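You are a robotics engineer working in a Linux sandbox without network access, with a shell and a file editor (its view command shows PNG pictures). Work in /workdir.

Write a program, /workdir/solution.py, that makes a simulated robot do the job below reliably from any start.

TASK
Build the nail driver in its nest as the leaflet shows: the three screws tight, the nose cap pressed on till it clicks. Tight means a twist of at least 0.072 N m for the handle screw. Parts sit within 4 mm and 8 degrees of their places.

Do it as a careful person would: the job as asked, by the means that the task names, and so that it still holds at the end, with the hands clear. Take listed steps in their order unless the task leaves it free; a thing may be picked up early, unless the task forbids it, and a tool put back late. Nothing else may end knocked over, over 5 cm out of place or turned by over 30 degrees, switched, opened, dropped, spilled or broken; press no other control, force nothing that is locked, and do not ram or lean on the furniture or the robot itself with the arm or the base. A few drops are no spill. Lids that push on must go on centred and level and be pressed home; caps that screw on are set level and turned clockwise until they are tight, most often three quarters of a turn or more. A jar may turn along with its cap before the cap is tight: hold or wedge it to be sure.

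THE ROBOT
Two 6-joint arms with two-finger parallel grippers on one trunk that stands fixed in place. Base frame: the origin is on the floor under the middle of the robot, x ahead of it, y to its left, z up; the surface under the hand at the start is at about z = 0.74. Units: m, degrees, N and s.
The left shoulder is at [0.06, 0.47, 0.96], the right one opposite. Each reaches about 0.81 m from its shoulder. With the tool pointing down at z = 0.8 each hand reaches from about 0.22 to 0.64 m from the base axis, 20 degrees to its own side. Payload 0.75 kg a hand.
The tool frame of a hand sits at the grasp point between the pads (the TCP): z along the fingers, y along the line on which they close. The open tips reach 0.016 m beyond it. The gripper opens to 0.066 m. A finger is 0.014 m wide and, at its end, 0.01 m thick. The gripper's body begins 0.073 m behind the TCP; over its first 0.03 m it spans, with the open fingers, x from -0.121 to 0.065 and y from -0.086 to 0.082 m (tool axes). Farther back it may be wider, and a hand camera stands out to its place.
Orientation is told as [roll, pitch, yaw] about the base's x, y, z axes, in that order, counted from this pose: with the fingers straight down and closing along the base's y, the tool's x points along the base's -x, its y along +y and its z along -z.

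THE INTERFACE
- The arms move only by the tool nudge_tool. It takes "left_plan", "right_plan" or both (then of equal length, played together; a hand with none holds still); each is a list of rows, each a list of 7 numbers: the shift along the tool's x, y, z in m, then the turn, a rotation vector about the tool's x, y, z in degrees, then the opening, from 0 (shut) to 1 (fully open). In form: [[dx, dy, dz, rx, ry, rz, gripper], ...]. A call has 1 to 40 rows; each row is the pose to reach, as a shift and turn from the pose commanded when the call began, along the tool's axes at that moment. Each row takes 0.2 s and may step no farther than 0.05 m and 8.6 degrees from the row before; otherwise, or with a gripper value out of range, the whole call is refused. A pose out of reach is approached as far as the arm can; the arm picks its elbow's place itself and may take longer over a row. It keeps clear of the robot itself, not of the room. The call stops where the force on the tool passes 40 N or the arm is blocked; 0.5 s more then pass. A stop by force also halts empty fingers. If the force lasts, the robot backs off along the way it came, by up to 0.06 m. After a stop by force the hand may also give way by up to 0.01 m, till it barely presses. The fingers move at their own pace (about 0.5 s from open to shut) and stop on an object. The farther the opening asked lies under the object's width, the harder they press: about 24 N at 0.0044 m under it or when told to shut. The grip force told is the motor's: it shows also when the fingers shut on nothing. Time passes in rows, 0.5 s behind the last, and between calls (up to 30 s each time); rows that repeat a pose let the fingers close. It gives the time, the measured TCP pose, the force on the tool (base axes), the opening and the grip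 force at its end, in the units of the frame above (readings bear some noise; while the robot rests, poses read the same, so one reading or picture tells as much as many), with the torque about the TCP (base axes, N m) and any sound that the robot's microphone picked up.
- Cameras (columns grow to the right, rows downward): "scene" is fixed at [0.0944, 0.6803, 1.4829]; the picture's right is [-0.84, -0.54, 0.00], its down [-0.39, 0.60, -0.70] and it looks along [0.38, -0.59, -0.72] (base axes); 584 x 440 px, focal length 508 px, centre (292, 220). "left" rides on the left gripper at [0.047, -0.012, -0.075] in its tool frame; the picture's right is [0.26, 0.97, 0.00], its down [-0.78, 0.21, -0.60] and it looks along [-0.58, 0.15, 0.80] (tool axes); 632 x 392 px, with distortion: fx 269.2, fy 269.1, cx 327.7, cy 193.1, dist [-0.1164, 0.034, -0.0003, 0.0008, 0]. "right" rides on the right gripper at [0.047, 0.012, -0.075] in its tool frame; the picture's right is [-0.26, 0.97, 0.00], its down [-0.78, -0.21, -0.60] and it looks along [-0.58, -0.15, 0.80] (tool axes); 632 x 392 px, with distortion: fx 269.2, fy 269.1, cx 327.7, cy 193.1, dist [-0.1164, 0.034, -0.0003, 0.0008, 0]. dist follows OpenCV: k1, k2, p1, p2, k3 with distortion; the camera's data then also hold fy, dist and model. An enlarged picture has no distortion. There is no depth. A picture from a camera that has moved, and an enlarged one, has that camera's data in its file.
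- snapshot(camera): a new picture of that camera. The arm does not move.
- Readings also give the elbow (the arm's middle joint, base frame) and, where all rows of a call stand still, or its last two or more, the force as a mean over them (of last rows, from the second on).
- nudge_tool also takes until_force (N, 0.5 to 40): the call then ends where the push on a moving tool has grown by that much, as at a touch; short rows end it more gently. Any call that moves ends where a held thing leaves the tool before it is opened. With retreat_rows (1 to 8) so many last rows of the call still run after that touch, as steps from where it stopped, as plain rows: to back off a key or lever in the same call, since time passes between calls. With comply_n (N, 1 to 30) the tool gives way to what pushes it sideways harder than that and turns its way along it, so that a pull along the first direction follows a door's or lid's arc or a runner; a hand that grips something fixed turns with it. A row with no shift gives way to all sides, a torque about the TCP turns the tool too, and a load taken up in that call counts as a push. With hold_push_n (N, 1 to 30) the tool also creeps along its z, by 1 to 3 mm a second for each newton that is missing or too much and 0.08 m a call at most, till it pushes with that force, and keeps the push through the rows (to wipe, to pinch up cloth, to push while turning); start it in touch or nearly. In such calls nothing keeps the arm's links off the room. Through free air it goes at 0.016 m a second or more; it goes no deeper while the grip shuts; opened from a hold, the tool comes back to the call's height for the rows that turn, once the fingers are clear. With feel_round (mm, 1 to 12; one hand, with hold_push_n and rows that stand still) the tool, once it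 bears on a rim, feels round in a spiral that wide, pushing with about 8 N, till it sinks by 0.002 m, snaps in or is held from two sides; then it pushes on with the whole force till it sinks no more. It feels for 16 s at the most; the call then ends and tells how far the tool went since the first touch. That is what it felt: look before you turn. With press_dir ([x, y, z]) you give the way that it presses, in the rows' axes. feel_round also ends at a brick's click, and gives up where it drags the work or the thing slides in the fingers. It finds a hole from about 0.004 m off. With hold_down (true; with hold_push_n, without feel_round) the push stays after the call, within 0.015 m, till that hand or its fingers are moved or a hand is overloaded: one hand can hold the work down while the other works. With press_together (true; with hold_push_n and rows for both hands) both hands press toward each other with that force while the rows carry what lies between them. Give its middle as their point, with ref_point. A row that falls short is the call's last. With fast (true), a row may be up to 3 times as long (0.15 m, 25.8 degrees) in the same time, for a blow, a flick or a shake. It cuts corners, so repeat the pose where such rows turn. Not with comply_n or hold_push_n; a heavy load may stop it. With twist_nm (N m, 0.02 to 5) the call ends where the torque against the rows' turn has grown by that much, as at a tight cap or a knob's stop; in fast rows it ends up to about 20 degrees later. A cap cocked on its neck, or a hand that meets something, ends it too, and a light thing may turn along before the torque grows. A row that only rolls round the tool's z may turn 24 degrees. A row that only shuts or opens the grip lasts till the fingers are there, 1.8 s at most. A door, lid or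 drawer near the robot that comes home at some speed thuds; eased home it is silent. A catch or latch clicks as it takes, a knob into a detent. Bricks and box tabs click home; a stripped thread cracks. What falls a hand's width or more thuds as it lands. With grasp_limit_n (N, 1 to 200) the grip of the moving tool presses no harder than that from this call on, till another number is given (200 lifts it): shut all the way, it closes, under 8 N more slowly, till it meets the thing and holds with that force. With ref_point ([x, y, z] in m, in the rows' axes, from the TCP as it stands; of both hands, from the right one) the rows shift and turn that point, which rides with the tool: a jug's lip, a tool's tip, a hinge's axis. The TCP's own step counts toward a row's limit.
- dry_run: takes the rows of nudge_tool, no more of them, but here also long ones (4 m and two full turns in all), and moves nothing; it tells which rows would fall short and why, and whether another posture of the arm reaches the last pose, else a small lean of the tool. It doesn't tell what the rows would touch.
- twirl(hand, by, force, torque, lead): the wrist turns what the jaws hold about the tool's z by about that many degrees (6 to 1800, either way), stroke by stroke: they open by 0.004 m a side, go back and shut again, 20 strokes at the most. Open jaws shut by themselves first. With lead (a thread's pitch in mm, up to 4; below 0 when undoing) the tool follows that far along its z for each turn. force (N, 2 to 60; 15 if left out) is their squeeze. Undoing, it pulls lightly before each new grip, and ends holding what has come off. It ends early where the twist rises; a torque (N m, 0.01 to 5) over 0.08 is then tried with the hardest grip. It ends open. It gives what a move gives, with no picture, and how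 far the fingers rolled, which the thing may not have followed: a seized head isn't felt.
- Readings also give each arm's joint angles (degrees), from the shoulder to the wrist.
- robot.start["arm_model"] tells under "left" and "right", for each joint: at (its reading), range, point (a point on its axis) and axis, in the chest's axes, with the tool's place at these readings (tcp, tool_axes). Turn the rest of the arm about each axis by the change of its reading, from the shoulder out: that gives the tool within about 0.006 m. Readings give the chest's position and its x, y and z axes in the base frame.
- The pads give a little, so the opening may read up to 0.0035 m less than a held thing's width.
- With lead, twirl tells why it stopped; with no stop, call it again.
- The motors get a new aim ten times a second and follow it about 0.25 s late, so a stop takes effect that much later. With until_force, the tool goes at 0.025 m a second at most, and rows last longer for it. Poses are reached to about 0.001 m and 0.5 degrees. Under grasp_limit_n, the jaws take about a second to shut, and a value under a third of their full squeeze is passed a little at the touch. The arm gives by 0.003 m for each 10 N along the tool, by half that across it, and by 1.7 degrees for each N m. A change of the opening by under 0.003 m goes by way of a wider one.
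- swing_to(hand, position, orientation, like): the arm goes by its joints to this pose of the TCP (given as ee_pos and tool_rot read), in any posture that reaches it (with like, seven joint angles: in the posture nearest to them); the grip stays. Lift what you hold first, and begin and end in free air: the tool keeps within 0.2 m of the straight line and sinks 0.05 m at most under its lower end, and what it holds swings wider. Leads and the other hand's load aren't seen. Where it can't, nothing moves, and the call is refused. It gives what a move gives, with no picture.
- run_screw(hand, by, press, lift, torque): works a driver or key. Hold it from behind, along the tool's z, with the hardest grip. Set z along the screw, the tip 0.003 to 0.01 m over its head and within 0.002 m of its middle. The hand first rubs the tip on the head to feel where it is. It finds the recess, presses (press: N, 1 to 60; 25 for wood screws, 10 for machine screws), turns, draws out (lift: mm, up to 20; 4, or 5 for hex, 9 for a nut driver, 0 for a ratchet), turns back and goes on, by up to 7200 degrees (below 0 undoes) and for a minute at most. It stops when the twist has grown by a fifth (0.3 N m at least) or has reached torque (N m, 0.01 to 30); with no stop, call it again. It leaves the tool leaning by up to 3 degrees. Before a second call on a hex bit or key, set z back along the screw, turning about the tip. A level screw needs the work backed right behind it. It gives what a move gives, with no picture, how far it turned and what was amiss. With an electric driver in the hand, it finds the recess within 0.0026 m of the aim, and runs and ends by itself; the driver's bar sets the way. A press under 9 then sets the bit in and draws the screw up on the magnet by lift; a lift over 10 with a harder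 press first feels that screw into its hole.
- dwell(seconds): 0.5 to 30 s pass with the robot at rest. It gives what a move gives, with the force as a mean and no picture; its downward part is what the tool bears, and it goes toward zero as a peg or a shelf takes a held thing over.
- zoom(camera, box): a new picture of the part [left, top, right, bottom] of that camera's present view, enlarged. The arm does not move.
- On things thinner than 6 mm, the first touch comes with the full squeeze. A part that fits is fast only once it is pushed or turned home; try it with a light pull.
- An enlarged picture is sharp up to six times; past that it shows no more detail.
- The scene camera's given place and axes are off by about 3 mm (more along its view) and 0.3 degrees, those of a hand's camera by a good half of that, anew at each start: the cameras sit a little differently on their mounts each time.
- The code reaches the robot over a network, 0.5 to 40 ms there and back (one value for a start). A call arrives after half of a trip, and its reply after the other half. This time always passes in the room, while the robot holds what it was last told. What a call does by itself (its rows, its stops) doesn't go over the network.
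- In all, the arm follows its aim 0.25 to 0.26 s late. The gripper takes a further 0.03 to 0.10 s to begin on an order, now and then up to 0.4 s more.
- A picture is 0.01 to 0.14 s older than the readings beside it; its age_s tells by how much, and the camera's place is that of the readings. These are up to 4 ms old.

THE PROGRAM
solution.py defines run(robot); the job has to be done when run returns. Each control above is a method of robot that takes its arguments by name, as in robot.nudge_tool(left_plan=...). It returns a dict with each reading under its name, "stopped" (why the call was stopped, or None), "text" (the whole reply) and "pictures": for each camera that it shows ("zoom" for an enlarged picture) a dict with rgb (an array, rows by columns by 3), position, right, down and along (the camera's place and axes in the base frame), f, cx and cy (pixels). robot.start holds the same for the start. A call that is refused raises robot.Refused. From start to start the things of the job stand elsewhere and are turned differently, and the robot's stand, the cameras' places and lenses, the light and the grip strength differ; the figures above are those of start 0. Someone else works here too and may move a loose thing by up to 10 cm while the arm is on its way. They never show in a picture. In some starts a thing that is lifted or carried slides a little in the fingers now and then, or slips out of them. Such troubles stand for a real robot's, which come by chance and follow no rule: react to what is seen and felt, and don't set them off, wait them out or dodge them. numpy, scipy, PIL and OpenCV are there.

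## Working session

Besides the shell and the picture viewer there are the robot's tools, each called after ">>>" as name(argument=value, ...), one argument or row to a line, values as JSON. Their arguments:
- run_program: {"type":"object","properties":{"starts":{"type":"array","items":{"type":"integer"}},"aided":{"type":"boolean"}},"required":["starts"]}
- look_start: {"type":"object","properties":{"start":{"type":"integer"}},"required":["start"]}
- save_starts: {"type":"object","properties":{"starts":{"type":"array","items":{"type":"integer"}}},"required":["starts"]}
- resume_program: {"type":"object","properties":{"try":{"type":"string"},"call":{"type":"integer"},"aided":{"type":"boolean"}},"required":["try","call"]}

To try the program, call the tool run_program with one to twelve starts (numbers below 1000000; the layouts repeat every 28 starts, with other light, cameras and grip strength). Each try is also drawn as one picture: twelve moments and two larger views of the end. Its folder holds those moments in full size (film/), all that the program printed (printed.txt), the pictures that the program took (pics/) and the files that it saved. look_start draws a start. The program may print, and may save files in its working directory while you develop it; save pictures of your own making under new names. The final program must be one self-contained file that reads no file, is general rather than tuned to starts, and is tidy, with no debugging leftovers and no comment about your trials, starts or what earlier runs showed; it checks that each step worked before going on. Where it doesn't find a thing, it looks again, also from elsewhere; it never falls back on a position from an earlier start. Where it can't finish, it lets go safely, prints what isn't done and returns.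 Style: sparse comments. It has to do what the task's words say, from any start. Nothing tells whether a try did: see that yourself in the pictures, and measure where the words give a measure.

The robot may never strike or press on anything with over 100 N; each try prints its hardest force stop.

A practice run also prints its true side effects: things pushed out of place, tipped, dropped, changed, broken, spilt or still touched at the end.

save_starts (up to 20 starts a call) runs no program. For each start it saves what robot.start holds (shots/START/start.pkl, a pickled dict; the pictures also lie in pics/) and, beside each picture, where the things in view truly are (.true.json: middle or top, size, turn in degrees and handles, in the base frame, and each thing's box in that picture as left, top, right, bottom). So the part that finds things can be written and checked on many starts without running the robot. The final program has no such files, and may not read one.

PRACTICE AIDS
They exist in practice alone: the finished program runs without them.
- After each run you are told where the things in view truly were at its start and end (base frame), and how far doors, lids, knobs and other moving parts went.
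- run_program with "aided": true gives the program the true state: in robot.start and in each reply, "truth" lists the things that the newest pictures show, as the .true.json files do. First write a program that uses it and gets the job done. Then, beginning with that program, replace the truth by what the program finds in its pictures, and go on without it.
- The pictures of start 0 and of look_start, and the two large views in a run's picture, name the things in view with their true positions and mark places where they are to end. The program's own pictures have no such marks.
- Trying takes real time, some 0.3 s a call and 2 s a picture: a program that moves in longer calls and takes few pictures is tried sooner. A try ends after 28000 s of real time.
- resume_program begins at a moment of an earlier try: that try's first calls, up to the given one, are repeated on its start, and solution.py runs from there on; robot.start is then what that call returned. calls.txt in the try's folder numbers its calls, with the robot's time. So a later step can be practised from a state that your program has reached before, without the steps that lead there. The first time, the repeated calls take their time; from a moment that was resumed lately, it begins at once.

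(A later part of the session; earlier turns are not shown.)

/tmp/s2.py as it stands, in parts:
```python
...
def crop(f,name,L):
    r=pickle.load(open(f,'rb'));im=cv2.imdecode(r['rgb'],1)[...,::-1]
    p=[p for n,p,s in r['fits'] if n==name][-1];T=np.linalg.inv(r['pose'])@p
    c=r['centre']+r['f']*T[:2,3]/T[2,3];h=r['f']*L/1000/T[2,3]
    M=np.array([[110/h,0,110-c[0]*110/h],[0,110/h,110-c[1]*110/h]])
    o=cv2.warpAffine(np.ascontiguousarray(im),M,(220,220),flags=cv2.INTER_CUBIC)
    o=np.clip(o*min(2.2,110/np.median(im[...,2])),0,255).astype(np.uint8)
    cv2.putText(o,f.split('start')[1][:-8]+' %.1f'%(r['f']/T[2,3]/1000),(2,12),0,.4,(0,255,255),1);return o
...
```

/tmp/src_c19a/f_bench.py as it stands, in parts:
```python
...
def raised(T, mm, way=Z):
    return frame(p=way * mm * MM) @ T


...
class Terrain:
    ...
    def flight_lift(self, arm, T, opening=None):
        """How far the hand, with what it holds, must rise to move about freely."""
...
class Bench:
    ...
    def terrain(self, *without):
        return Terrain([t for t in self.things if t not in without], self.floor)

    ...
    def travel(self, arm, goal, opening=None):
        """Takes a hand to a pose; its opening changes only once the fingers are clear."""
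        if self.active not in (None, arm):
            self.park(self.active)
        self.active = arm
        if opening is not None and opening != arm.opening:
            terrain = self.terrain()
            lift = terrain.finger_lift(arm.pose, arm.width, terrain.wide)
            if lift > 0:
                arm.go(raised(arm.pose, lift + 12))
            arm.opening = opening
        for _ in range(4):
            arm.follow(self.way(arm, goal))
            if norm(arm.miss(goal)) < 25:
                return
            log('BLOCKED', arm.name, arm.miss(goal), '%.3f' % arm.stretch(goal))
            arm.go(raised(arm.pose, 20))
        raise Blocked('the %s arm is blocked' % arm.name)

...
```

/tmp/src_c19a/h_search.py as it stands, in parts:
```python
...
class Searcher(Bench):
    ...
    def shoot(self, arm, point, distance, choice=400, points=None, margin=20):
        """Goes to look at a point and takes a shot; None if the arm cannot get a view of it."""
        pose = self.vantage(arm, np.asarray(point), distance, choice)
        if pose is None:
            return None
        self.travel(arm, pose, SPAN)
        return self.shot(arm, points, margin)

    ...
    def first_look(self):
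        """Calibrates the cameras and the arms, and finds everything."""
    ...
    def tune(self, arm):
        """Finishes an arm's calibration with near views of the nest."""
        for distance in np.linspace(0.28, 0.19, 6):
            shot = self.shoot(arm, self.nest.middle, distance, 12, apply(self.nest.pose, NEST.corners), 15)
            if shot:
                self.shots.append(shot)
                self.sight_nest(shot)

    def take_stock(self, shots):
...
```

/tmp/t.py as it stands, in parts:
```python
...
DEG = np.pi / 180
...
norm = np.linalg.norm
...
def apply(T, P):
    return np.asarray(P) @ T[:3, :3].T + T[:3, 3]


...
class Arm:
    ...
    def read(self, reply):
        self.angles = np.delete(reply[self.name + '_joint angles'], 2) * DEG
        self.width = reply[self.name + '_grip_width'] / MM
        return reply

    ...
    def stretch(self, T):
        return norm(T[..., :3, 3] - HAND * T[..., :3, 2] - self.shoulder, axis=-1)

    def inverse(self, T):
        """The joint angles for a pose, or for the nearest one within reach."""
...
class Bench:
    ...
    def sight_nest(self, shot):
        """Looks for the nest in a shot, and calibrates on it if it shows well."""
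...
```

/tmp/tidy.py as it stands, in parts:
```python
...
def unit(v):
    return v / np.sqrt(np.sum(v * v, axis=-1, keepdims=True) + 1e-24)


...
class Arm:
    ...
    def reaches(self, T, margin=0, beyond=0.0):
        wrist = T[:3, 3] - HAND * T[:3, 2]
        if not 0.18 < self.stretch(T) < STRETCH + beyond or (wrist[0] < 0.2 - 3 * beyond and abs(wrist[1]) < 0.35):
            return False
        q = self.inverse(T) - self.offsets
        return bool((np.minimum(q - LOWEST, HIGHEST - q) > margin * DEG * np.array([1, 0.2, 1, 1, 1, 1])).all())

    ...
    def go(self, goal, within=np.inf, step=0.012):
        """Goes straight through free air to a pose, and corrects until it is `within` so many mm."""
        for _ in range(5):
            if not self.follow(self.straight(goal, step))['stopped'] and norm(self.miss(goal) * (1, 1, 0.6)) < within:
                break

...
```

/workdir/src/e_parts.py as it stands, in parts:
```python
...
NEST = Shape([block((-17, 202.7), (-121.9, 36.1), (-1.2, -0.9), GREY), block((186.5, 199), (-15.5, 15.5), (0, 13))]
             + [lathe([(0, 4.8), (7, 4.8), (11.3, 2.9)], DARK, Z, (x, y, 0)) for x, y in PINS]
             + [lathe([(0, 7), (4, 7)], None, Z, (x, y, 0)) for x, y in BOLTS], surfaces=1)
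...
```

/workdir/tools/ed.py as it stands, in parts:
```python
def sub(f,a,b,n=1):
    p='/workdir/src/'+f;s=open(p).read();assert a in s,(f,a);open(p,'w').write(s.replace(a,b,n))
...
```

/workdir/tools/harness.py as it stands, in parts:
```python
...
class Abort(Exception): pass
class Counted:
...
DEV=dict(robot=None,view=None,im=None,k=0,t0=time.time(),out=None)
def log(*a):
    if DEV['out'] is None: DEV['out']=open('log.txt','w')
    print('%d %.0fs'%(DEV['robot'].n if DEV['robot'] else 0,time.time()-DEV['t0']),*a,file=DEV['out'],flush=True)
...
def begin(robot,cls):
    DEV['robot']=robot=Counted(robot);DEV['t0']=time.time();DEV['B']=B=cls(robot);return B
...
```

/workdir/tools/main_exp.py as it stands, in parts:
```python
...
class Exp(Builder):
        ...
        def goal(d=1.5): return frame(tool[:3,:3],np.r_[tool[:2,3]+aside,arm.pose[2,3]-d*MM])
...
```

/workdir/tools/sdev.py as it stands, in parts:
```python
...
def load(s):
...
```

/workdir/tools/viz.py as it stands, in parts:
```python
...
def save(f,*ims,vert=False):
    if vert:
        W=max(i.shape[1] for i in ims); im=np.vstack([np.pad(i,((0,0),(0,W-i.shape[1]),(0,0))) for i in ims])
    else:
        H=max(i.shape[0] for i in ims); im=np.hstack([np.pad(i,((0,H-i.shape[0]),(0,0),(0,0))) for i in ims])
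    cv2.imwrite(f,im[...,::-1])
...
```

View /workdir/runs/049_start2024/film.png

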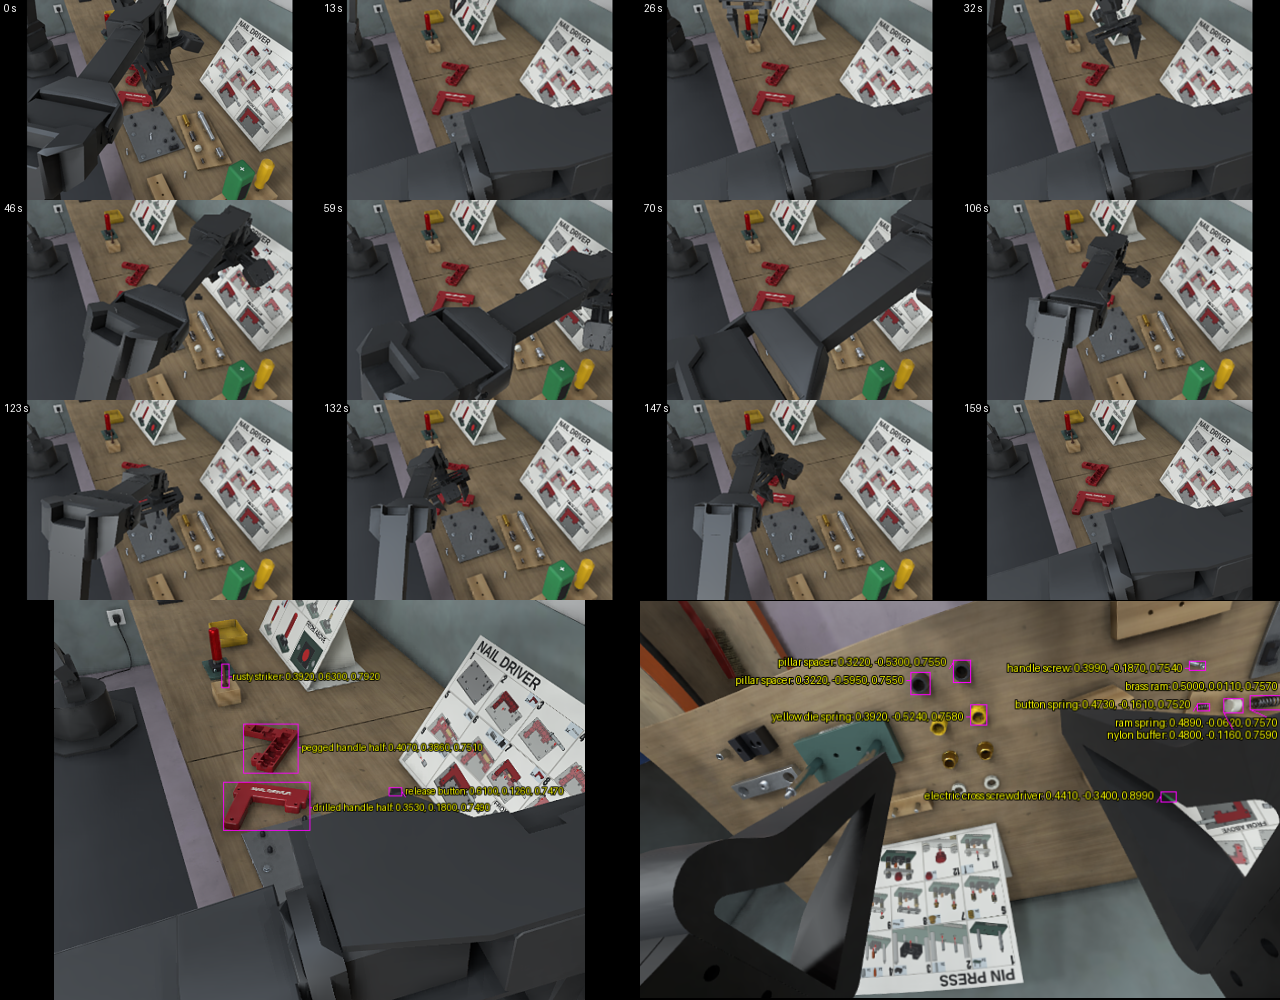

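```bash
cd /workdir; (timeout 70 python tools/heads.py /tmp/heads49.png runs/049_start{2023,2027,2028,2031,2033,2060} &) ; cat > /tmp/spr.py <<'EOF'
import glob,json,os,numpy as np
from PIL import Image,ImageDraw
H={2023:(.419,-.06),2026:(.369,-.01),2027:(.369,-.11),2030:(.37,-.06),2033:(.42,-.01)}
W=250;o=Image.new('RGB',(W*5,W*3))
for c,(s,(x,y)) in enumerate(H.items()):
    d='runs/049_start%d'%s;P=np.array([x+.003,y+.054,.762])
    calls=[l.split() for l in open(d+'/calls.txt') if l[0].isdigit()];zs=[k for k,cc in enumerate(calls) if cc[3]=='zoom']
    fs=sorted(glob.glob(d+'/pics/*_zoom.json'),key=lambda f:int(os.path.basename(f).split('_')[0]));got=[]
    for k,f in zip(zs,fs):
        p=json.load(open(f));im=Image.open(f[:-4]+'png');w,h=im.size
        r=np.array(p['along'])+np.array(p['right'])*(w/2-p['cx'])/p['f']+np.array(p['down'])*(h/2-p['cy'])/p['f'];r/=np.linalg.norm(r)
        v=P-p['position'];dist=v@r;off=np.linalg.norm(v-dist*r);field=max(w,h)/p['f']*dist
        if off<.025 and field<.125 and calls[k-1][3]!='zoom' and calls[k+1][3]!='zoom' and k>len(calls)*.3: got.append((f,k,off,field))
    print(s,[(k,round(a*1000),round(b*1000)) for _,k,a,b in got])
    for r,(f,k,_,_) in enumerate(got[:3]):
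        i=Image.open(f[:-4]+'png').convert('RGB');w,h=i.size;m=min(w,h)//2;i=i.crop((w//2-m,h//2-m,w//2+m,h//2+m)).resize((W,W),Image.LANCZOS).point(lambda v:min(255,v*1.5))
        ImageDraw.Draw(i).text((2,2),'%d call %d'%(s,k+1),fill=(255,255,0));o.paste(i,(c*W,r*W))
o.save('/tmp/spr49.png')
EOF
timeout 60 python /tmp/spr.py; sleep 12; ls -la /tmp/heads49.png
```

```text
2023 []
2026 []
2027 []
2030 []
2033 []
-rw-r--r-- 1 agent agent 755524 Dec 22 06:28 /tmp/heads49.png
```

View /tmp/heads49.png

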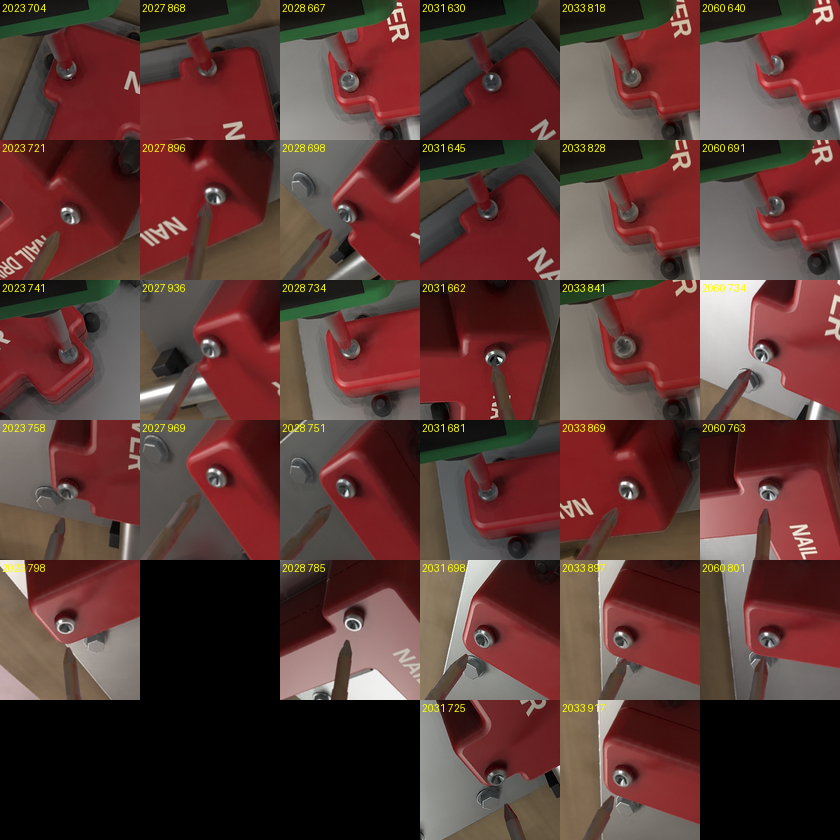

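```bash
cd /workdir; grep -n "def shot" -A22 src/f_bench.py; grep -n "def view" -A10 src/f_bench.py; sed -i "s/if off<.025 and field<.125 and/if off<.03 and field<.26 and/; s/got\[:3\]/got[:5]/; s/W\*3))/W*5))/; s/W=250/W=230/" /tmp/spr.py; timeout 60 python /tmp/spr.py
```

```text
239:    def shot(self, arm, points=None, margin=20):
240-        """A picture from a hand, enlarged round the points (with a margin in mm) if any are given."""
241-        camera = arm.pose @ arm.mount
242-        box = np.array([130, 0, 530, 248])
243-        if points is not None:
244-            P = apply(inv(camera), points)
245-            depth = max(np.median(P[:, 2]), 0.06)
246-            uv = P[:, :2] / np.maximum(P[:, 2:], 0.02)
247-            r2 = np.minimum(np.sum(uv ** 2, axis=1, keepdims=True), 2)
248-            uv = np.clip(269 * uv * (1 - 0.116 * r2 + 0.034 * r2 ** 2) + (328, 193), 0, (632, 392))
249-            share = ((np.ptp(uv, axis=0) + 2 * margin * MM * 269 / depth) / (632, 392)).max()
250-            half = np.array([316, 196]) * np.clip(max(share, 0.05 / depth), 0.17, 0.9)
251-            middle = np.clip((uv.min(axis=0) + uv.max(axis=0)) / 2, half, (632, 392) - half)
252-            box = np.r_[middle - half, middle + half]
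253-        return Shot(arm, arm.angles, arm.width, arm.picture(box))
254-
255-    def view(self, arm, points, margin):
256-        return self.recall(self.shot(arm, points, margin))
257-
258-    def recall(self, shot):
259-        """The view that a shot gives, with all that is known by now."""
260-        arm = shot.arm
261-        hand = arm.forward(shot.angles + arm.offsets)
255:    def view(self, arm, points, margin):
256-        return self.recall(self.shot(arm, points, margin))
257-
258-    def recall(self, shot):
259-        """The view that a shot gives, with all that is known by now."""
260-        arm = shot.arm
261-        hand = arm.forward(shot.angles + arm.offsets)
262-        blockers = [(fingers(shot.width), hand)] + [(t.shape, t.pose) for t in self.things if t.pose is not None]
263-        blockers += [(a.held.shape, a.pose @ a.hold) for a in self.arms if a.held]
264-        if arm is self.watcher:
265-            worker = self.other(arm)
2023 []
2026 [(760, 29, 180)]
2027 []
2030 []
2033 []
```

```bash
cd /workdir; cat > /tmp/spr.py <<'EOF'
import glob,json,os,numpy as np
from PIL import Image,ImageDraw
H={2023:(.419,-.06),2026:(.369,-.01),2027:(.369,-.11),2030:(.37,-.06),2033:(.42,-.01)}
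W=200;N=6;o=Image.new('RGB',(W*N,W*5))
for c,(s,(x,y)) in enumerate(H.items()):
    d='runs/049_start%d'%s;P=np.array([x+.003,y+.054,.762])
    fs=sorted(glob.glob(d+'/pics/*_zoom.json'),key=lambda f:int(os.path.basename(f).split('_')[0]));got=[]
    ns=[int(os.path.basename(f).split('_')[0]) for f in fs]
    for k,f in zip(ns,fs):
        p=json.load(open(f));w,h=Image.open(f[:-4]+'png').size
        r=np.array(p['along'])+np.array(p['right'])*(w/2-p['cx'])/p['f']+np.array(p['down'])*(h/2-p['cy'])/p['f'];r/=np.linalg.norm(r)
        v=P-p['position'];dist=v@r;off=np.linalg.norm(v-dist*r);field=min(w,h)/p['f']*dist
        if off<.04 and field<.115 and k>250: got.append((f,k,off,field))
    print(s,[(k,round(a*1000),round(b*1000)) for _,k,a,b in got])
    first=got[0][1];gaps=[i for i in range(1,len(got)) if got[i][1]-got[i-1][1]>45 and got[i][1]>first+40]
    end=gaps[0] if gaps else len(got)
    for r,(f,k,_,_) in enumerate(got[max(0,end-N+1):end+1]):
        i=Image.open(f[:-4]+'png').convert('RGB');w,h=i.size;m=int(min(w,h)*.4);i=i.crop((w//2-m,h//2-m,w//2+m,h//2+m)).resize((W,W),Image.LANCZOS).point(lambda v:min(255,v*1.5))
        ImageDraw.Draw(i).text((2,2),'%d pic %d'%(s,k),fill=(255,255,0));o.paste(i,(r*W,c*W))
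o.save('/tmp/spr49.png')
EOF
timeout 60 python /tmp/spr.py | cut -c1-700
```

```text
2023 [(251, 39, 105), (253, 38, 95), (254, 38, 106), (256, 40, 91), (257, 40, 106), (260, 39, 105), (368, 6, 101), (369, 11, 90), (372, 3, 94), (373, 7, 90), (375, 2, 90), (376, 8, 90), (379, 8, 91), (380, 3, 97), (456, 34, 111), (459, 24, 111), (462, 25, 112), (467, 25, 106), (470, 24, 104), (475, 28, 113), (480, 8, 93), (553, 38, 93), (556, 39, 93), (559, 35, 91), (561, 36, 100), (562, 28, 89), (565, 27, 88), (566, 33, 100), (721, 40, 107), (793, 33, 111)]
2026 [(294, 37, 108), (297, 40, 100), (301, 39, 100), (420, 8, 104), (421, 19, 96), (424, 6, 94), (425, 11, 94), (428, 6, 96), (429, 16, 93), (431, 6, 95), (432, 15, 94), (434, 7, 91), (435, 11, 94), (437, 7, 93), (438, 13, 95), (440, 7, 93), (441, 15, 94), (446, 7, 95), (447, 16, 95), (449, 7, 91), (450, 11, 94), (453, 6, 95), (454, 7, 96), (466, 40, 102), (470, 34, 102), (473, 27, 102), (475, 11, 114), (476, 23, 106), (478, 17, 108), (479, 17, 107), (482, 19, 106), (487, 2, 89), (608, 33, 105), (610, 36, 103), (613, 33, 105), (712, 38, 99), (715, 37, 82), (792, 31, 111), (801, 30, 106), (813, 32, 101), (818, 29, 111)]
2027 [(308, 38, 91), (340, 9, 105), (341, 15, 92), (346, 9, 98), (347, 8, 92), (349, 8, 98), (350, 8, 92), (352, 9, 94), (353, 5, 93), (357, 3, 92), (358, 15, 100), (371, 30, 110), (379, 22, 110), (386, 23, 110), (390, 23, 111), (397, 23, 110), (404, 23, 111), (408, 20, 110), (415, 16, 111), (416, 25, 110), (422, 16, 111), (423, 25, 111), (429, 16, 111), (430, 25, 113), (437, 16, 111), (438, 25, 112), (444, 14, 111), (445, 26, 113), (447, 11, 109), (448, 21, 112), (450, 11, 104), (451, 14, 115), (453, 9, 104), (467, 15, 111), (468, 26, 111), (474, 15, 111), (475, 26, 111), (481, 16, 111), (482, 26, 113), (488, 16, 111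), (489, 28, 114), (496, 17, 111), (497, 28, 114), (499, 10, 109), (500, 21
2030 [(265, 37, 106), (266, 38, 95), (273, 36, 103), (274, 38, 94), (277, 37, 101), (278, 38, 94), (280, 36, 96), (281, 33, 95), (283, 36, 95), (284, 33, 94), (286, 35, 94), (287, 33, 95), (290, 33, 94), (291, 38, 105), (394, 8, 100), (395, 33, 93), (398, 3, 93), (399, 25, 93), (401, 4, 90), (402, 21, 93), (405, 18, 92), (406, 2, 99), (447, 15, 113), (450, 17, 107), (459, 3, 97), (614, 34, 93), (615, 31, 110), (705, 39, 106), (717, 39, 101), (722, 35, 114)]
2033 [(327, 36, 99), (328, 36, 101), (334, 36, 92), (335, 35, 101), (340, 37, 95), (341, 38, 101), (346, 35, 93), (347, 37, 101), (349, 38, 91), (350, 36, 101), (352, 36, 88), (353, 35, 103), (355, 36, 88), (356, 36, 104), (359, 34, 103), (360, 38, 93), (502, 6, 96), (503, 22, 95), (507, 6, 90), (508, 16, 93), (510, 5, 91), (511, 16, 93), (517, 7, 90), (518, 18, 93), (520, 5, 85), (521, 11, 91), (524, 10, 89), (525, 2, 93), (549, 25, 110), (552, 19, 108), (555, 19, 102), (561, 21, 112), (565, 4, 95), (753, 32, 115), (754, 39, 96), (757, 40, 82), (844, 37, 108), (851, 35, 104), (853, 38, 113), (864, 36, 99), (866, 37, 113), (869, 38, 99)]
```

View /tmp/spr49.png

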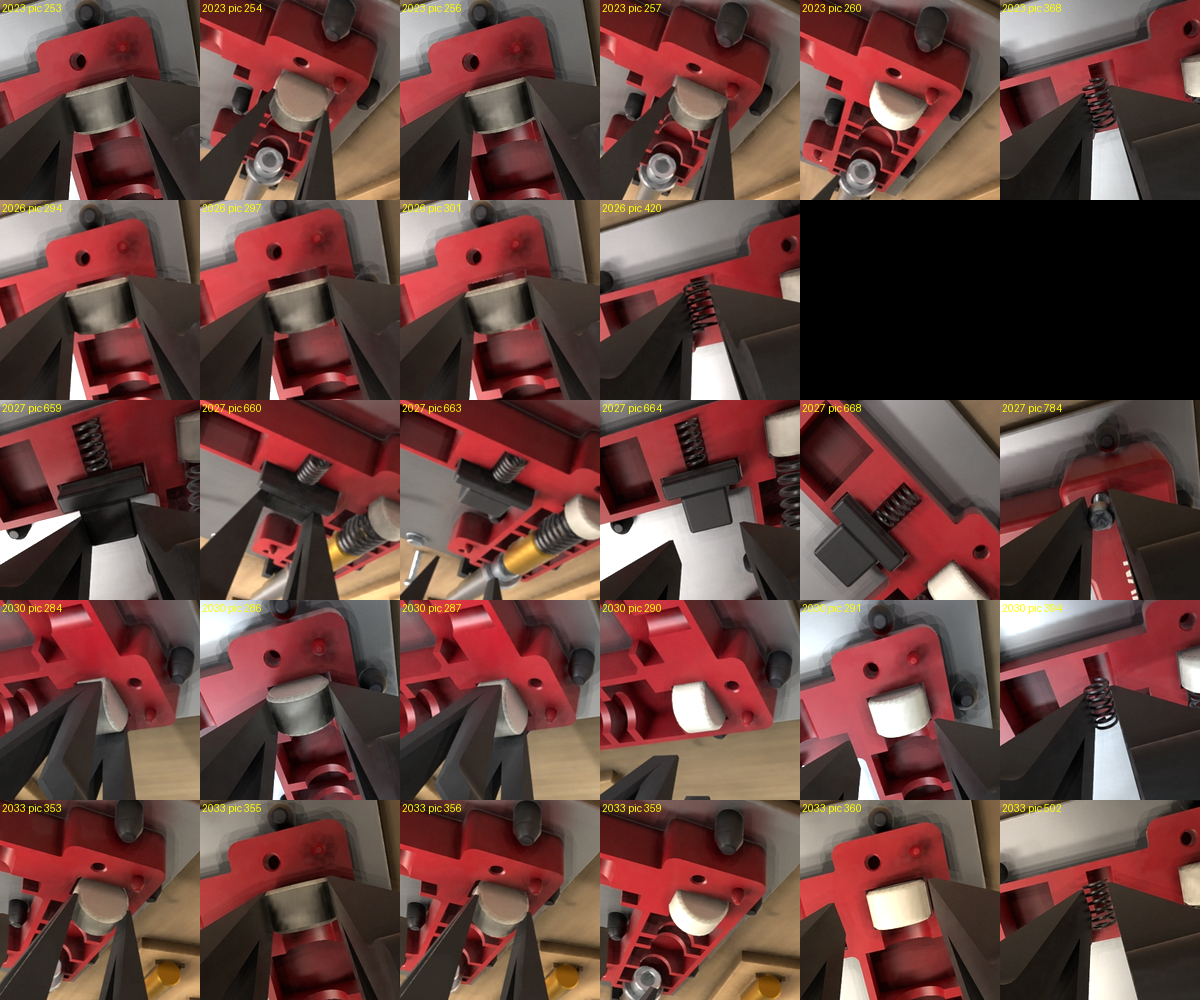

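```bash
cd /workdir; python - <<'EOF'
import glob,os
from PIL import Image,ImageDraw
o=Image.new('RGB',(1260,260*5))
for r,(s,k) in enumerate({2023:480,2026:487,2027:668,2030:459,2033:565}.items()):
    ns=sorted(int(os.path.basename(f).split('_')[0]) for f in glob.glob('runs/049_start%d/pics/*_zoom.png'%s));i=ns.index(k)
    for c,n in enumerate(ns[i-2:i+1]):
        im=Image.open('runs/049_start%d/pics/%03d_zoom.png'%(s,n)).convert('RGB').resize((420,260),Image.LANCZOS).point(lambda v:min(255,v*1.5))
        ImageDraw.Draw(im).text((2,2),'%d pic %d'%(s,n),fill=(255,255,0));o.paste(im,(c*420,r*260))
o.save('/tmp/spr49.png')
EOF
cp -r src /tmp/src_049; python - <<'EOF'
exec(open('/workdir/tools/ed.py').read())
sub('h_search.py',"""            shot = self.shoot(arm, self.nest.middle, distance, 12, apply(self.nest.pose, NEST.corners), 15)
            if shot:
                self.shots.append(shot)
                self.sight_nest(shot)
""","""            with suppress(Blocked):
                shot = self.shoot(arm, self.nest.middle, distance, 12, apply(self.nest.pose, NEST.corners), 15)
                if shot:
                    self.shots.append(shot)
                    self.sight_nest(shot)
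""")
EOF
cat > tools/main_look.py <<'EOF'
def run(robot):
    cv2.setNumThreads(1)
    B=begin(robot,Builder);DEV['most']=20
    f0=Counted.__getattr__
    def f1(s,name):
        if time.time()>END: raise Abort()
        return f0(s,name)
    Counted.__getattr__=f1
    t0=B.travel
    def travel(arm,goal,opening=None):
        log('GOAL',arm.name,goal[:3,3],arm.inverse(goal)/DEG,'%.3f'%arm.stretch(goal))
        try: t0(arm,goal,opening)
        finally: log('AT',arm.joints/DEG,B.robot.last.get(arm.name+'_ft_force'))
    B.travel=travel
    try:
        B.first_look();log('FOUND',[t.name for t in B.things if t.pose is None])
    except Abort: log('ABORT');return
    except Exception: log(traceback.format_exc())
EOF
echo "END=$(date -d '06:38' +%s)" >> tools/main_look.py; tools/build.sh tools/harness.py tools/main_look.py
```

```text
(no output)
```

View /tmp/spr49.png

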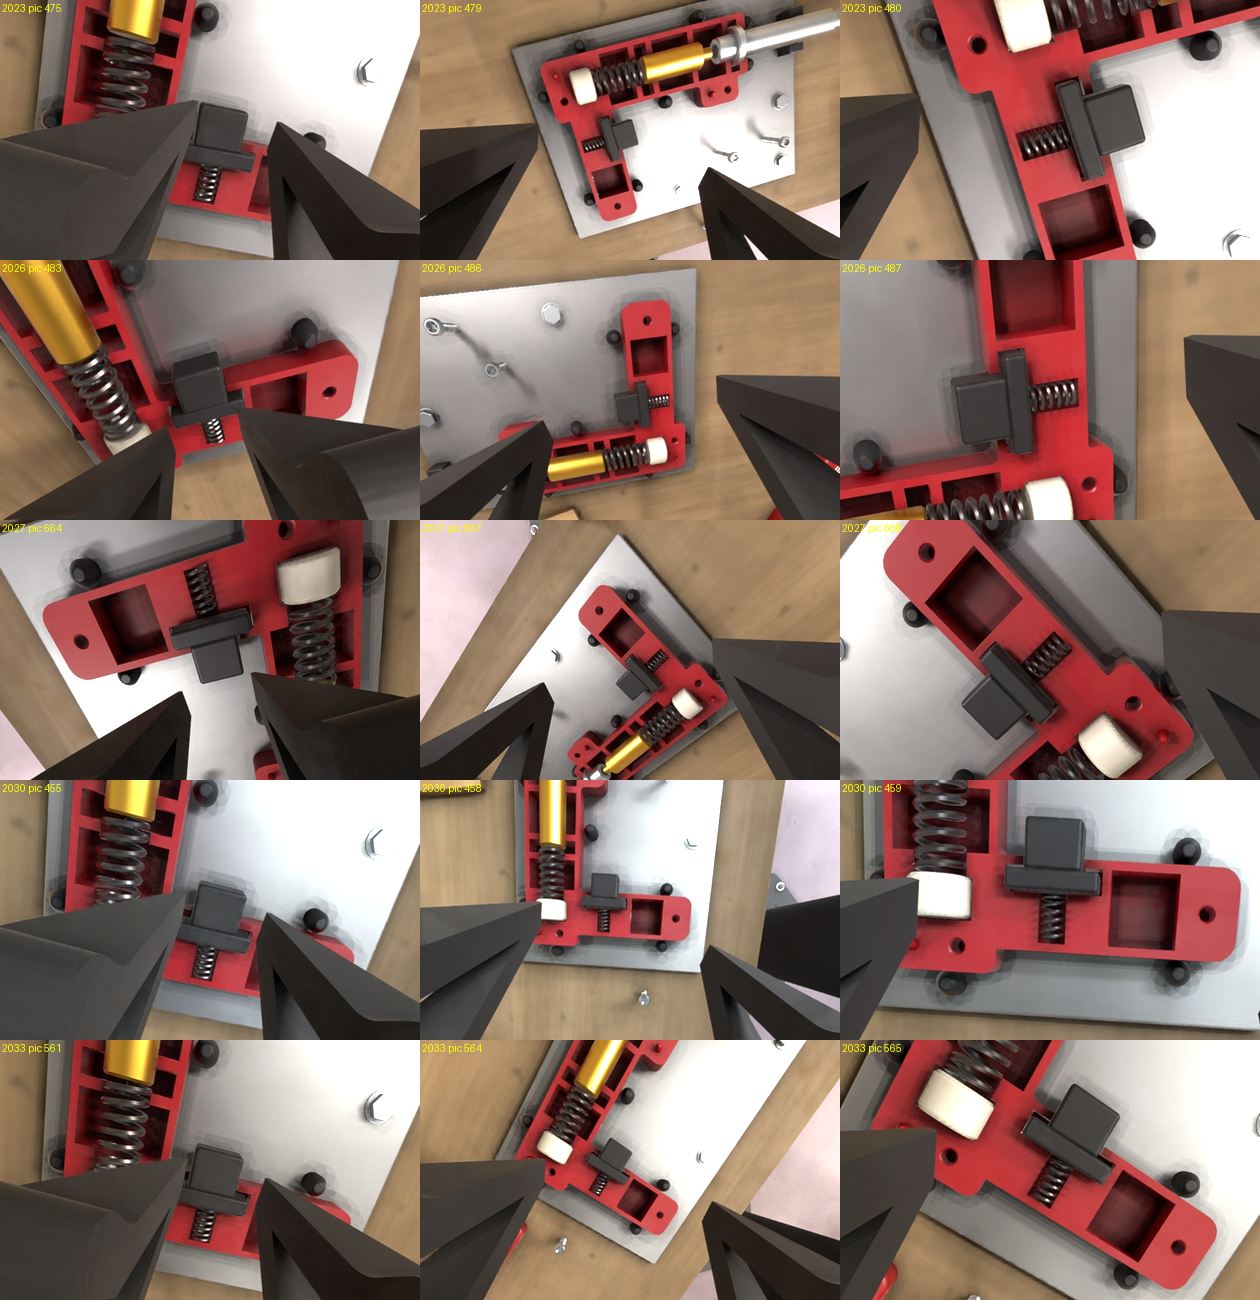

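>>> run_program(
  starts=[2024],
  aided=true,
)

```text
start 2024: the program ran to its end; ended at 318 s after 129 calls; force stops 12, the hardest at 40 N; side effects: none; picture: runs/050_start2024/film.png
truly, at the start (base frame, m): pegged handle half middle [0.407, 0.386, 0.751], turned -132.0 degrees; collared nail tube middle [0.552, -0.038, 0.762], turned -9.0 degrees; brass ram middle [0.5, 0.011, 0.757], turned -9.0 degrees; ram spring middle [0.489, -0.062, 0.757], turned -9.0 degrees; nylon buffer middle [0.48, -0.116, 0.759], turned -9.0 degrees; release button middle [0.61, 0.126, 0.747], turned 68.0 degrees; button spring middle [0.473, -0.161, 0.752], turned -9.0 degrees; drilled handle half middle [0.353, 0.18, 0.749], turned -34.0 degrees; handle screw middle [0.399, -0.187, 0.754], turned 170.0 degrees; handle screw middle [0.265, -0.04, 0.754], turned 0.0 degrees; handle screw middle [0.356, -0.013, 0.76], turned -164.0 degrees; chrome nose cap middle [0.533, -0.161, 0.759], turned -9.0 degrees; electric cross screwdriver middle [0.441, -0.34, 0.899], turned -83.0 degrees; screw stand middle [0.312, -0.235, 0.751], turned -90.0 degrees; cross screwdriver middle [0.531, -0.33, 0.837], turned -83.0 degrees; works board middle [0.519, -0.071, 0.749], turned -99.0 degrees
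truly, at the end (base frame, m): pegged handle half middle [0.407, 0.386, 0.751], turned -132.0 degrees; collared nail tube middle [0.552, -0.038, 0.762], turned -9.0 degrees; brass ram middle [0.5, 0.011, 0.757], turned -9.0 degrees; ram spring middle [0.489, -0.062, 0.757], turned -9.0 degrees; nylon buffer middle [0.48, -0.116, 0.759], turned -9.0 degrees; release button middle [0.61, 0.126, 0.747], turned 68.0 degrees; button spring middle [0.473, -0.161, 0.752], turned -9.0 degrees; drilled handle half middle [0.353, 0.18, 0.749], turned -34.0 degrees; handle screw middle [0.399, -0.187, 0.754], turned 170.0 degrees; handle screw middle [0.265, -0.04, 0.754], turned 0.0 degrees; handle screw middle [0.356, -0.013, 0.76], turned -164.0 degrees; chrome nose cap middle [0.533, -0.161, 0.759], turned -9.0 degrees; works board middle [0.519, -0.071, 0.749], turned -99.0 degrees; screw stand middle [0.312, -0.235, 0.751], turned -90.0 degrees; electric cross screwdriver middle [0.441, -0.34, 0.899], turned -83.0 degrees; rusty striker middle [0.392, 0.63, 0.792], turned -90.0 degrees
truly, parts that move: way bar (green end pushed in: it drives in; red: o slides from -5 (shut) to 5 (open) mm: 5 at the start, 5 to 5 on the way, 5 at the end
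```

```bash
cd /workdir; cp runs/solution_049.py solution.py; awk '$1>=50' runs/050_start2024/log.txt | cut -c1-330 | head -70; grep -n "^STRETCH\|^LOWEST\|^HIGHEST\|FOLDED =" src/*.py | cut -c1-200; grep -n "def outlooks" -A16 src/f_bench.py; grep -n "def hop" -A26 src/f_bench.py
```

```text
51 85s STOP stopped in row 3 (right hand): the force on the tool passed its limit at 40 N (the readings are from after the stop); the commanded pose is now the measured one 0.590 (['stops so far: 2, the hardest at 40 N', 'stopped in row 3 (right hand): the force on the tool passed its limit at 40 N (the readings are from after t
52 86s BLOCKED right [-29.24 -17.19 -32.03] 0.570
54 88s STOP stopped in row 6 (right hand): the force on the tool passed its limit at 40 N (the readings are from after the stop); the commanded pose is now the measured one 0.594 (['stops so far: 3, the hardest at 40 N', 'stopped in row 6 (right hand): the force on the tool passed its limit at 40 N (the readings are from after t
55 89s BLOCKED right [-27.72 -12.88 -45.07] 0.570
57 90s STOP stopped in row 3 (right hand): the force on the tool passed its limit at 40 N (the readings are from after the stop); the commanded pose is now the measured one 0.599 (['stops so far: 4, the hardest at 40 N', 'stopped in row 3 (right hand): the force on the tool passed its limit at 40 N (the readings are from after t
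58 91s BLOCKED right [-27.76  -9.19 -63.16] 0.570
59 92s AT [ 60.74  47.54  25.84  -5.5   98.22 -70.4 ] [1.5, 0.5, -1.6]
59 92s GOAL right [ 0.39 -0.    0.91] [ 47.28  34.42  73.74  28.28  55.86 138.63] 0.518
60 93s STOP stopped in row 6 (right hand): the force on the tool passed its limit at 40 N (the readings are from after the stop); the commanded pose is now the measured one 0.598 (['stops so far: 5, the hardest at 40 N', 'stopped in row 6 (right hand): the force on the tool passed its limit at 40 N (the readings are from after t
61 93s BLOCKED right [ 19.66 -16.51 -85.41] 0.518
63 96s STOP stopped in row 5 (right hand): the force on the tool passed its limit at 40 N (the readings are from after the stop); the commanded pose is now the measured one 0.599 (['stops so far: 6, the hardest at 40 N', 'stopped in row 5 (right hand): the force on the tool passed its limit at 40 N (the readings are from after t
64 96s BLOCKED right [ 20.58 -12.43 -97.62] 0.518
66 98s STOP stopped in row 5 (right hand): the force on the tool passed its limit at 40 N (the readings are from after the stop); the commanded pose is now the measured one 0.598 (['stops so far: 7, the hardest at 40 N', 'stopped in row 5 (right hand): the force on the tool passed its limit at 40 N (the readings are from after t
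67 99s BLOCKED right [  21.01   -9.34 -110.21] 0.518
69 100s STOP stopped in row 3 (right hand): the force on the tool passed its limit at 40 N (the readings are from after the stop); the commanded pose is now the measured one 0.600 (['stops so far: 8, the hardest at 40 N', 'stopped in row 3 (right hand): the force on the tool passed its limit at 40 N (the readings are from after 
70 101s BLOCKED right [  22.27   -4.38 -124.11] 0.518
71 102s AT [ 57.44  42.84  25.64   1.7  101.32 -26.4 ] [12.9, 19.0, 10.4]
71 102s GOAL right [ 0.37 -0.05  0.87] [ 52.94  30.04  84.45   3.16  51.68 -38.78] 0.487
72 103s AT [ 52.84  29.84  84.74   3.3   51.62 -38.9 ] [3.0, 3.9, 0.2]
73 106s GOAL right [0.33 0.06 0.86] [ 67.91  54.83  41.07 -14.34  79.3  157.93] 0.586
74 111s AT [ 67.96  55.16  40.72 -14.31  79.66 157.93] [3.3, 8.4, -0.5]
75 113s GOAL right [0.39 0.03 0.85] [  57.07   49.69   51.24   -0.55   68.91 -140.03] 0.570
76 115s STOP stopped in row 7 (right hand): the force on the tool passed its limit at 40 N (the readings are from after the stop); the commanded pose is now the measured one 0.585 (['stops so far: 9, the hardest at 40 N', 'stopped in row 7 (right hand): the force on the tool passed its limit at 40 N (the readings are from after 
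77 115s BLOCKED right [ 54.51 -29.69  -4.27] 0.570
79 117s STOP stopped in row 5 (right hand): the force on the tool passed its limit at 40 N (the readings are from after the stop); the commanded pose is now the measured one 0.588 (['stops so far: 10, the hardest at 40 N', 'stopped in row 5 (right hand): the force on the tool passed its limit at 40 N (the readings are from after
80 118s BLOCKED right [ 51.73 -27.7  -22.71] 0.570
82 120s STOP stopped in row 4 (right hand): the force on the tool passed its limit at 40 N (the readings are from after the stop); the commanded pose is now the measured one 0.590 (['stops so far: 11, the hardest at 40 N', 'stopped in row 4 (right hand): the force on the tool passed its limit at 40 N (the readings are from after
83 121s BLOCKED right [ 51.21 -26.31 -38.8 ] 0.570
85 122s STOP stopped in row 4 (right hand): the force on the tool passed its limit at 40 N (the readings are from after the stop); the commanded pose is now the measured one 0.595 (['stops so far: 12, the hardest at 40 N', 'stopped in row 4 (right hand): the force on the tool passed its limit at 40 N (the readings are from after
86 123s BLOCKED right [ 50.92 -25.15 -59.47] 0.570
87 124s AT [ 65.87  54.3   26.47 -11.11  93.46 110.63] [-11.8, -25.2, -7.2]
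87 124s GOAL left [0.32 0.01 0.94] [60.02 40.65 51.43  1.51 92.52 72.99] 0.569
87 124s GOAL right [ 0.3 -0.5  1.1] [ -7.13 -21.77 104.28   0.    97.5   -7.13] 0.417
88 127s AT [ -7.03 -21.7  104.17  -0.11  97.46  -7.07] [5.4, 1.1, 2.7]
89 129s AT [60.06 40.87 51.72  1.59 92.11 73.03] [1.9, -3.7, -0.9]
90 131s GOAL left [0.35 0.08 0.92] [ 55.74  28.76  75.75  -6.2   74.62 -18.88] 0.513
91 133s AT [ 55.56  29.02  75.9   -6.35  74.42 -18.99] [-1.8, 2.2, -3.4]
92 135s GOAL left [0.35 0.04 0.91] [ 64.33  33.91  71.98 -23.66  72.43 -56.04] 0.523
93 137s AT [ 64.13  34.33  71.75 -23.9   72.49 -55.95] [5.9, -11.5, 1.5]
94 140s GOAL left [0.34 0.06 0.89] [ 63.44  30.81  81.23 -20.57  65.82 -15.44] 0.497
95 142s AT [ 63.27  31.06  81.28 -20.75  65.79 -15.11] [-4.6, 9.9, -3.0]
96 145s GOAL left [0.37 0.03 0.87] [  58.4    30.46   84.26  -11.14   47.57 -132.  ] 0.487
97 148s AT [  58.25   30.64   84.49  -11.53   47.09 -131.7 ] [-2.5, 4.2, -2.7]
98 150s GOAL left [0.38 0.02 0.86] [ 47.12  44.    63.34  20.6   71.11 134.77] 0.545
100 157s AT [ 47.13  44.32  62.98  20.59  71.11 134.79] [-2.3, 1.8, -2.3]
101 184s pose_of 0.76
101 188s pose_of 0.97
101 190s pose_of 0.94
101 192s pose_of 0.89
101 193s GOAL left [0.58 0.15 0.86] [ 25.4   42.18  70.66  27.54  44.09 119.84] 0.526
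102 206s AT [ 25.42  42.41  70.59  27.59  43.72 119.68] [7.9, -4.6, -0.9]
103 207s GOAL left [0.59 0.17 0.86] [  29.68   39.73   72.33   -2.53   40.33 -101.19] 0.522
105 212s AT [  29.72   39.91   72.29   -2.81   40.12 -100.92] [-0.3, 0.4, -3.3]
106 213s GOAL left [0.6  0.13 0.86] [ 29.54  54.56  42.18   9.89  66.3  152.05] 0.584
108 218s AT [ 29.42  54.71  41.99   9.79  66.12 151.88] [11.0, -6.0, -0.1]
109 223s inspect button [610. 130. 747.] 3 0.70 (array([611.06, 131.36, 747.  ]), array([0., 0., 1.]))
109 227s GOAL right [ 0.41 -0.2   0.87] [33.28 35.19 77.36  9.87 84.56 20.66] 0.508
109 227s GOAL left [0.3 0.5 1.1] [ -7.13 -21.77 104.28  -0.    97.5   -7.13] 0.417
110 233s AT [ -6.88 -22.19 104.89  -0.11  97.02  -6.82] [6.0, 2.2, 1.9]
111 235s AT [33.25 35.21 77.25  9.99 84.76 20.65] [7.9, 5.3, -0.2]
112 236s GOAL right [ 0.38 -0.17  0.86] [41.33 25.26 92.86  4.53 64.02 87.51] 0.459
113 238s AT [41.35 25.01 92.95  4.69 63.86 87.45] [-2.5, -0.7, -2.4]
114 239s GOAL right [ 0.4  -0.19  0.87] [ 47.96  28.67  88.55 -18.43  71.5  -31.1 ] 0.473
115 241s AT [ 48.05  28.81  88.45 -18.61  71.66 -31.15] [-3.8, -3.2, -3.4]
116 246s inspect screw [ 404.   -184.    754.45] 5 0.78 (array([ 402.56, -182.62,  754.45]), array([0., 0., 1.]))
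116 246s GOAL right [ 0.26 -0.05  0.87] [65.83 36.19 74.03 -3.2  81.61 12.  ] 0.517
117 249s AT [65.95 36.11 74.25 -3.41 81.66 12.15] [-3.9, -6.2, -3.4]
118 250s GOAL right [ 0.3  -0.05  0.86] [49.71 47.72 59.75 26.7  95.28 52.56] 0.553
119 252s AT [49.65 47.61 60.15 26.79 95.06 52.65] [3.0, 3.4, -1.2]
120 253s GOAL right [ 0.27 -0.07  0.86] [56.62 29.6  86.8  12.98 69.79 15.01] 0.479
src/d_arm.py:4:UPPER, FORE, HAND, STRETCH, FOLDED = np.array([0.06, 0, 0.3]), 0.3, 0.2, 0.598, 0.25
src/d_arm.py:5:LOWEST = np.array([-170, -100, 5, -170, 12, -170]) * DEG
src/d_arm.py:6:HIGHEST = np.array([170, 69, 172, 170, 122, 170]) * DEG
175:    def outlooks(self, arm, point, distance, count, lean):
176-        """Hand poses, drawn at random, from which the camera looks at a point."""
177-        leans = Rotation.from_rotvec(self.random.normal(size=(count, 3)) * (lean, lean, 0))
178-        turns = Rotation.from_rotvec(np.outer(self.random.uniform(-np.pi, np.pi, count), Z))
179-        poses = np.tile(np.eye(4), (count, 1, 1))
180-        poses[:, :3, :3] = R = (leans * turns).as_matrix() @ DOWN
181-        poses[:, :3, 3] = point - R @ (SIGHT * distance + arm.mount[:3, 3])
182-        cost = arm.strain(poses) - np.sum(R * arm.pose[:3, :3], axis=(1, 2)) / 4
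183-        return poses, R @ SIGHT, np.where(arm.stretch(poses) > FOLDED, cost, np.inf)
184-
185-    def vantage(self, arm, point, distance, choice=400):
186-        """A free pose from which the hand's camera looks down at a point; less choice gives more variety."""
187-        terrain = self.terrain()
188-        for _ in range(12):
189-            poses, sights, cost = self.outlooks(arm, point, distance, choice, 0.35)
190-            for k in np.argsort(cost + 20 * sights[:, 2])[:np.isfinite(cost).sum()]:
191-                if arm.reaches(poses[k], 12) and terrain.flight_lift(arm, poses[k], SPAN) < 0:
120:    def hop(self, arm, start, goal, terrain):
121-        """A path up, over and down between two poses, no higher than it must be; empty if there is none."""
122-        ups = np.maximum([terrain.flight_lift(arm, T) for T in (start, goal)], 0)
123-        for _ in range(8):
124-            a, b = raised(start, ups[0]), raised(goal, ups[1])
125-            if max(a[2, 3], b[2, 3]) > CEILING:
126-                break
127-            path = arm.sweep(b, a)
128-            poses = [arm.forward(q) for q in path]
129-            lifts = [terrain.flight_lift(arm, T) for T in poses]
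130-            if max(lifts) < 2:
131-                rise = arm.straight(a, 0.025, start) + [arm.inverse(a)] if ups[0] > 2 else []
132-                return rise + path + (path[-1:] * 2 + arm.straight(goal, 0.02, b) if ups[1] > 2 else [])
133-            worst = poses[np.argmax(lifts)][2, 3] + max(lifts) * MM
134-            ups = np.maximum(ups, (worst - np.array([start[2, 3], goal[2, 3]])) / MM + 2)
135-        return []
136-
137-    def way(self, arm, goal):
138-        """A free path to a pose, if need be by way of another one high up."""
139-        terrain, start = self.terrain(), arm.pose
140-        path = self.hop(arm, start, goal, terrain)
141-        for _ in range(60):
142-            if path:
143-                return path
144-            place = np.array([0.38, -arm.side * 0.3, 1.1]) + self.random.normal(size=3) * (0.05, 0.1, 0.02)
145-            via = frame(rot(Z * self.random.uniform(-np.pi, np.pi)) @ DOWN, place)
146-            if arm.reaches(via, 5) and arm.stretch(via) > FOLDED:
```

```bash
cd /workdir; grep -n "arm.go(raised(arm.pose, 20))" -B4 -A3 src/f_bench.py; python - <<'EOF'
exec(open('/workdir/tools/ed.py').read())
sub('f_bench.py',"""            arm.go(raised(arm.pose, 20))
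""","""            above = raised(arm.pose, 20)
            nearer = raised(above, 50, unit((arm.shoulder - above[:3, 3]) * (1, 1, 0)))
            strained = arm.stretch(above) > 0.58 and not arm.held  # a stretched arm's friction reads as force
            arm.go(nearer if strained and arm.reaches(nearer) and self.terrain().flight_lift(arm, nearer) < 0 else above)
""")
EOF
sed -i '$d' tools/main_look.py; echo "END=$(date -d '06:41' +%s)" >> tools/main_look.py; python tools/tidy.py /tmp/final.py; python tools/lint.py /tmp/final.py; python tools/lint2.py /tmp/final.py; diff runs/solution_049.py /tmp/final.py; tools/build.sh tools/harness.py tools/main_look.py
```

```text
163-            arm.follow(self.way(arm, goal))
164-            if norm(arm.miss(goal)) < 25:
165-                return
166-            log('BLOCKED', arm.name, arm.miss(goal), '%.3f' % arm.stretch(goal))
167:            arm.go(raised(arm.pose, 20))
168-        raise Blocked('the %s arm is blocked' % arm.name)
169-
170-    def park(self, arm):
undefined set()
self attrs set()
unused {'_', 'run'}
long []
1030c1030,1033
<             arm.go(raised(arm.pose, 20))
---
>             above = raised(arm.pose, 20)
>             nearer = raised(above, 50, unit((arm.shoulder - above[:3, 3]) * (1, 1, 0)))
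>             strained = arm.stretch(above) > 0.58 and not arm.held  # a stretched arm's friction reads as force
>             arm.go(nearer if strained and arm.reaches(nearer) and self.terrain().flight_lift(arm, nearer) < 0 else above)
1437,1440c1440,1444
<             shot = self.shoot(arm, self.nest.middle, distance, 12, apply(self.nest.pose, NEST.corners), 15)
<             if shot:
<                 self.shots.append(shot)
<                 self.sight_nest(shot)
---
>             with suppress(Blocked):
>                 shot = self.shoot(arm, self.nest.middle, distance, 12, apply(self.nest.pose, NEST.corners), 15)
>                 if shot:
>                     self.shots.append(shot)
>                     self.sight_nest(shot)
```

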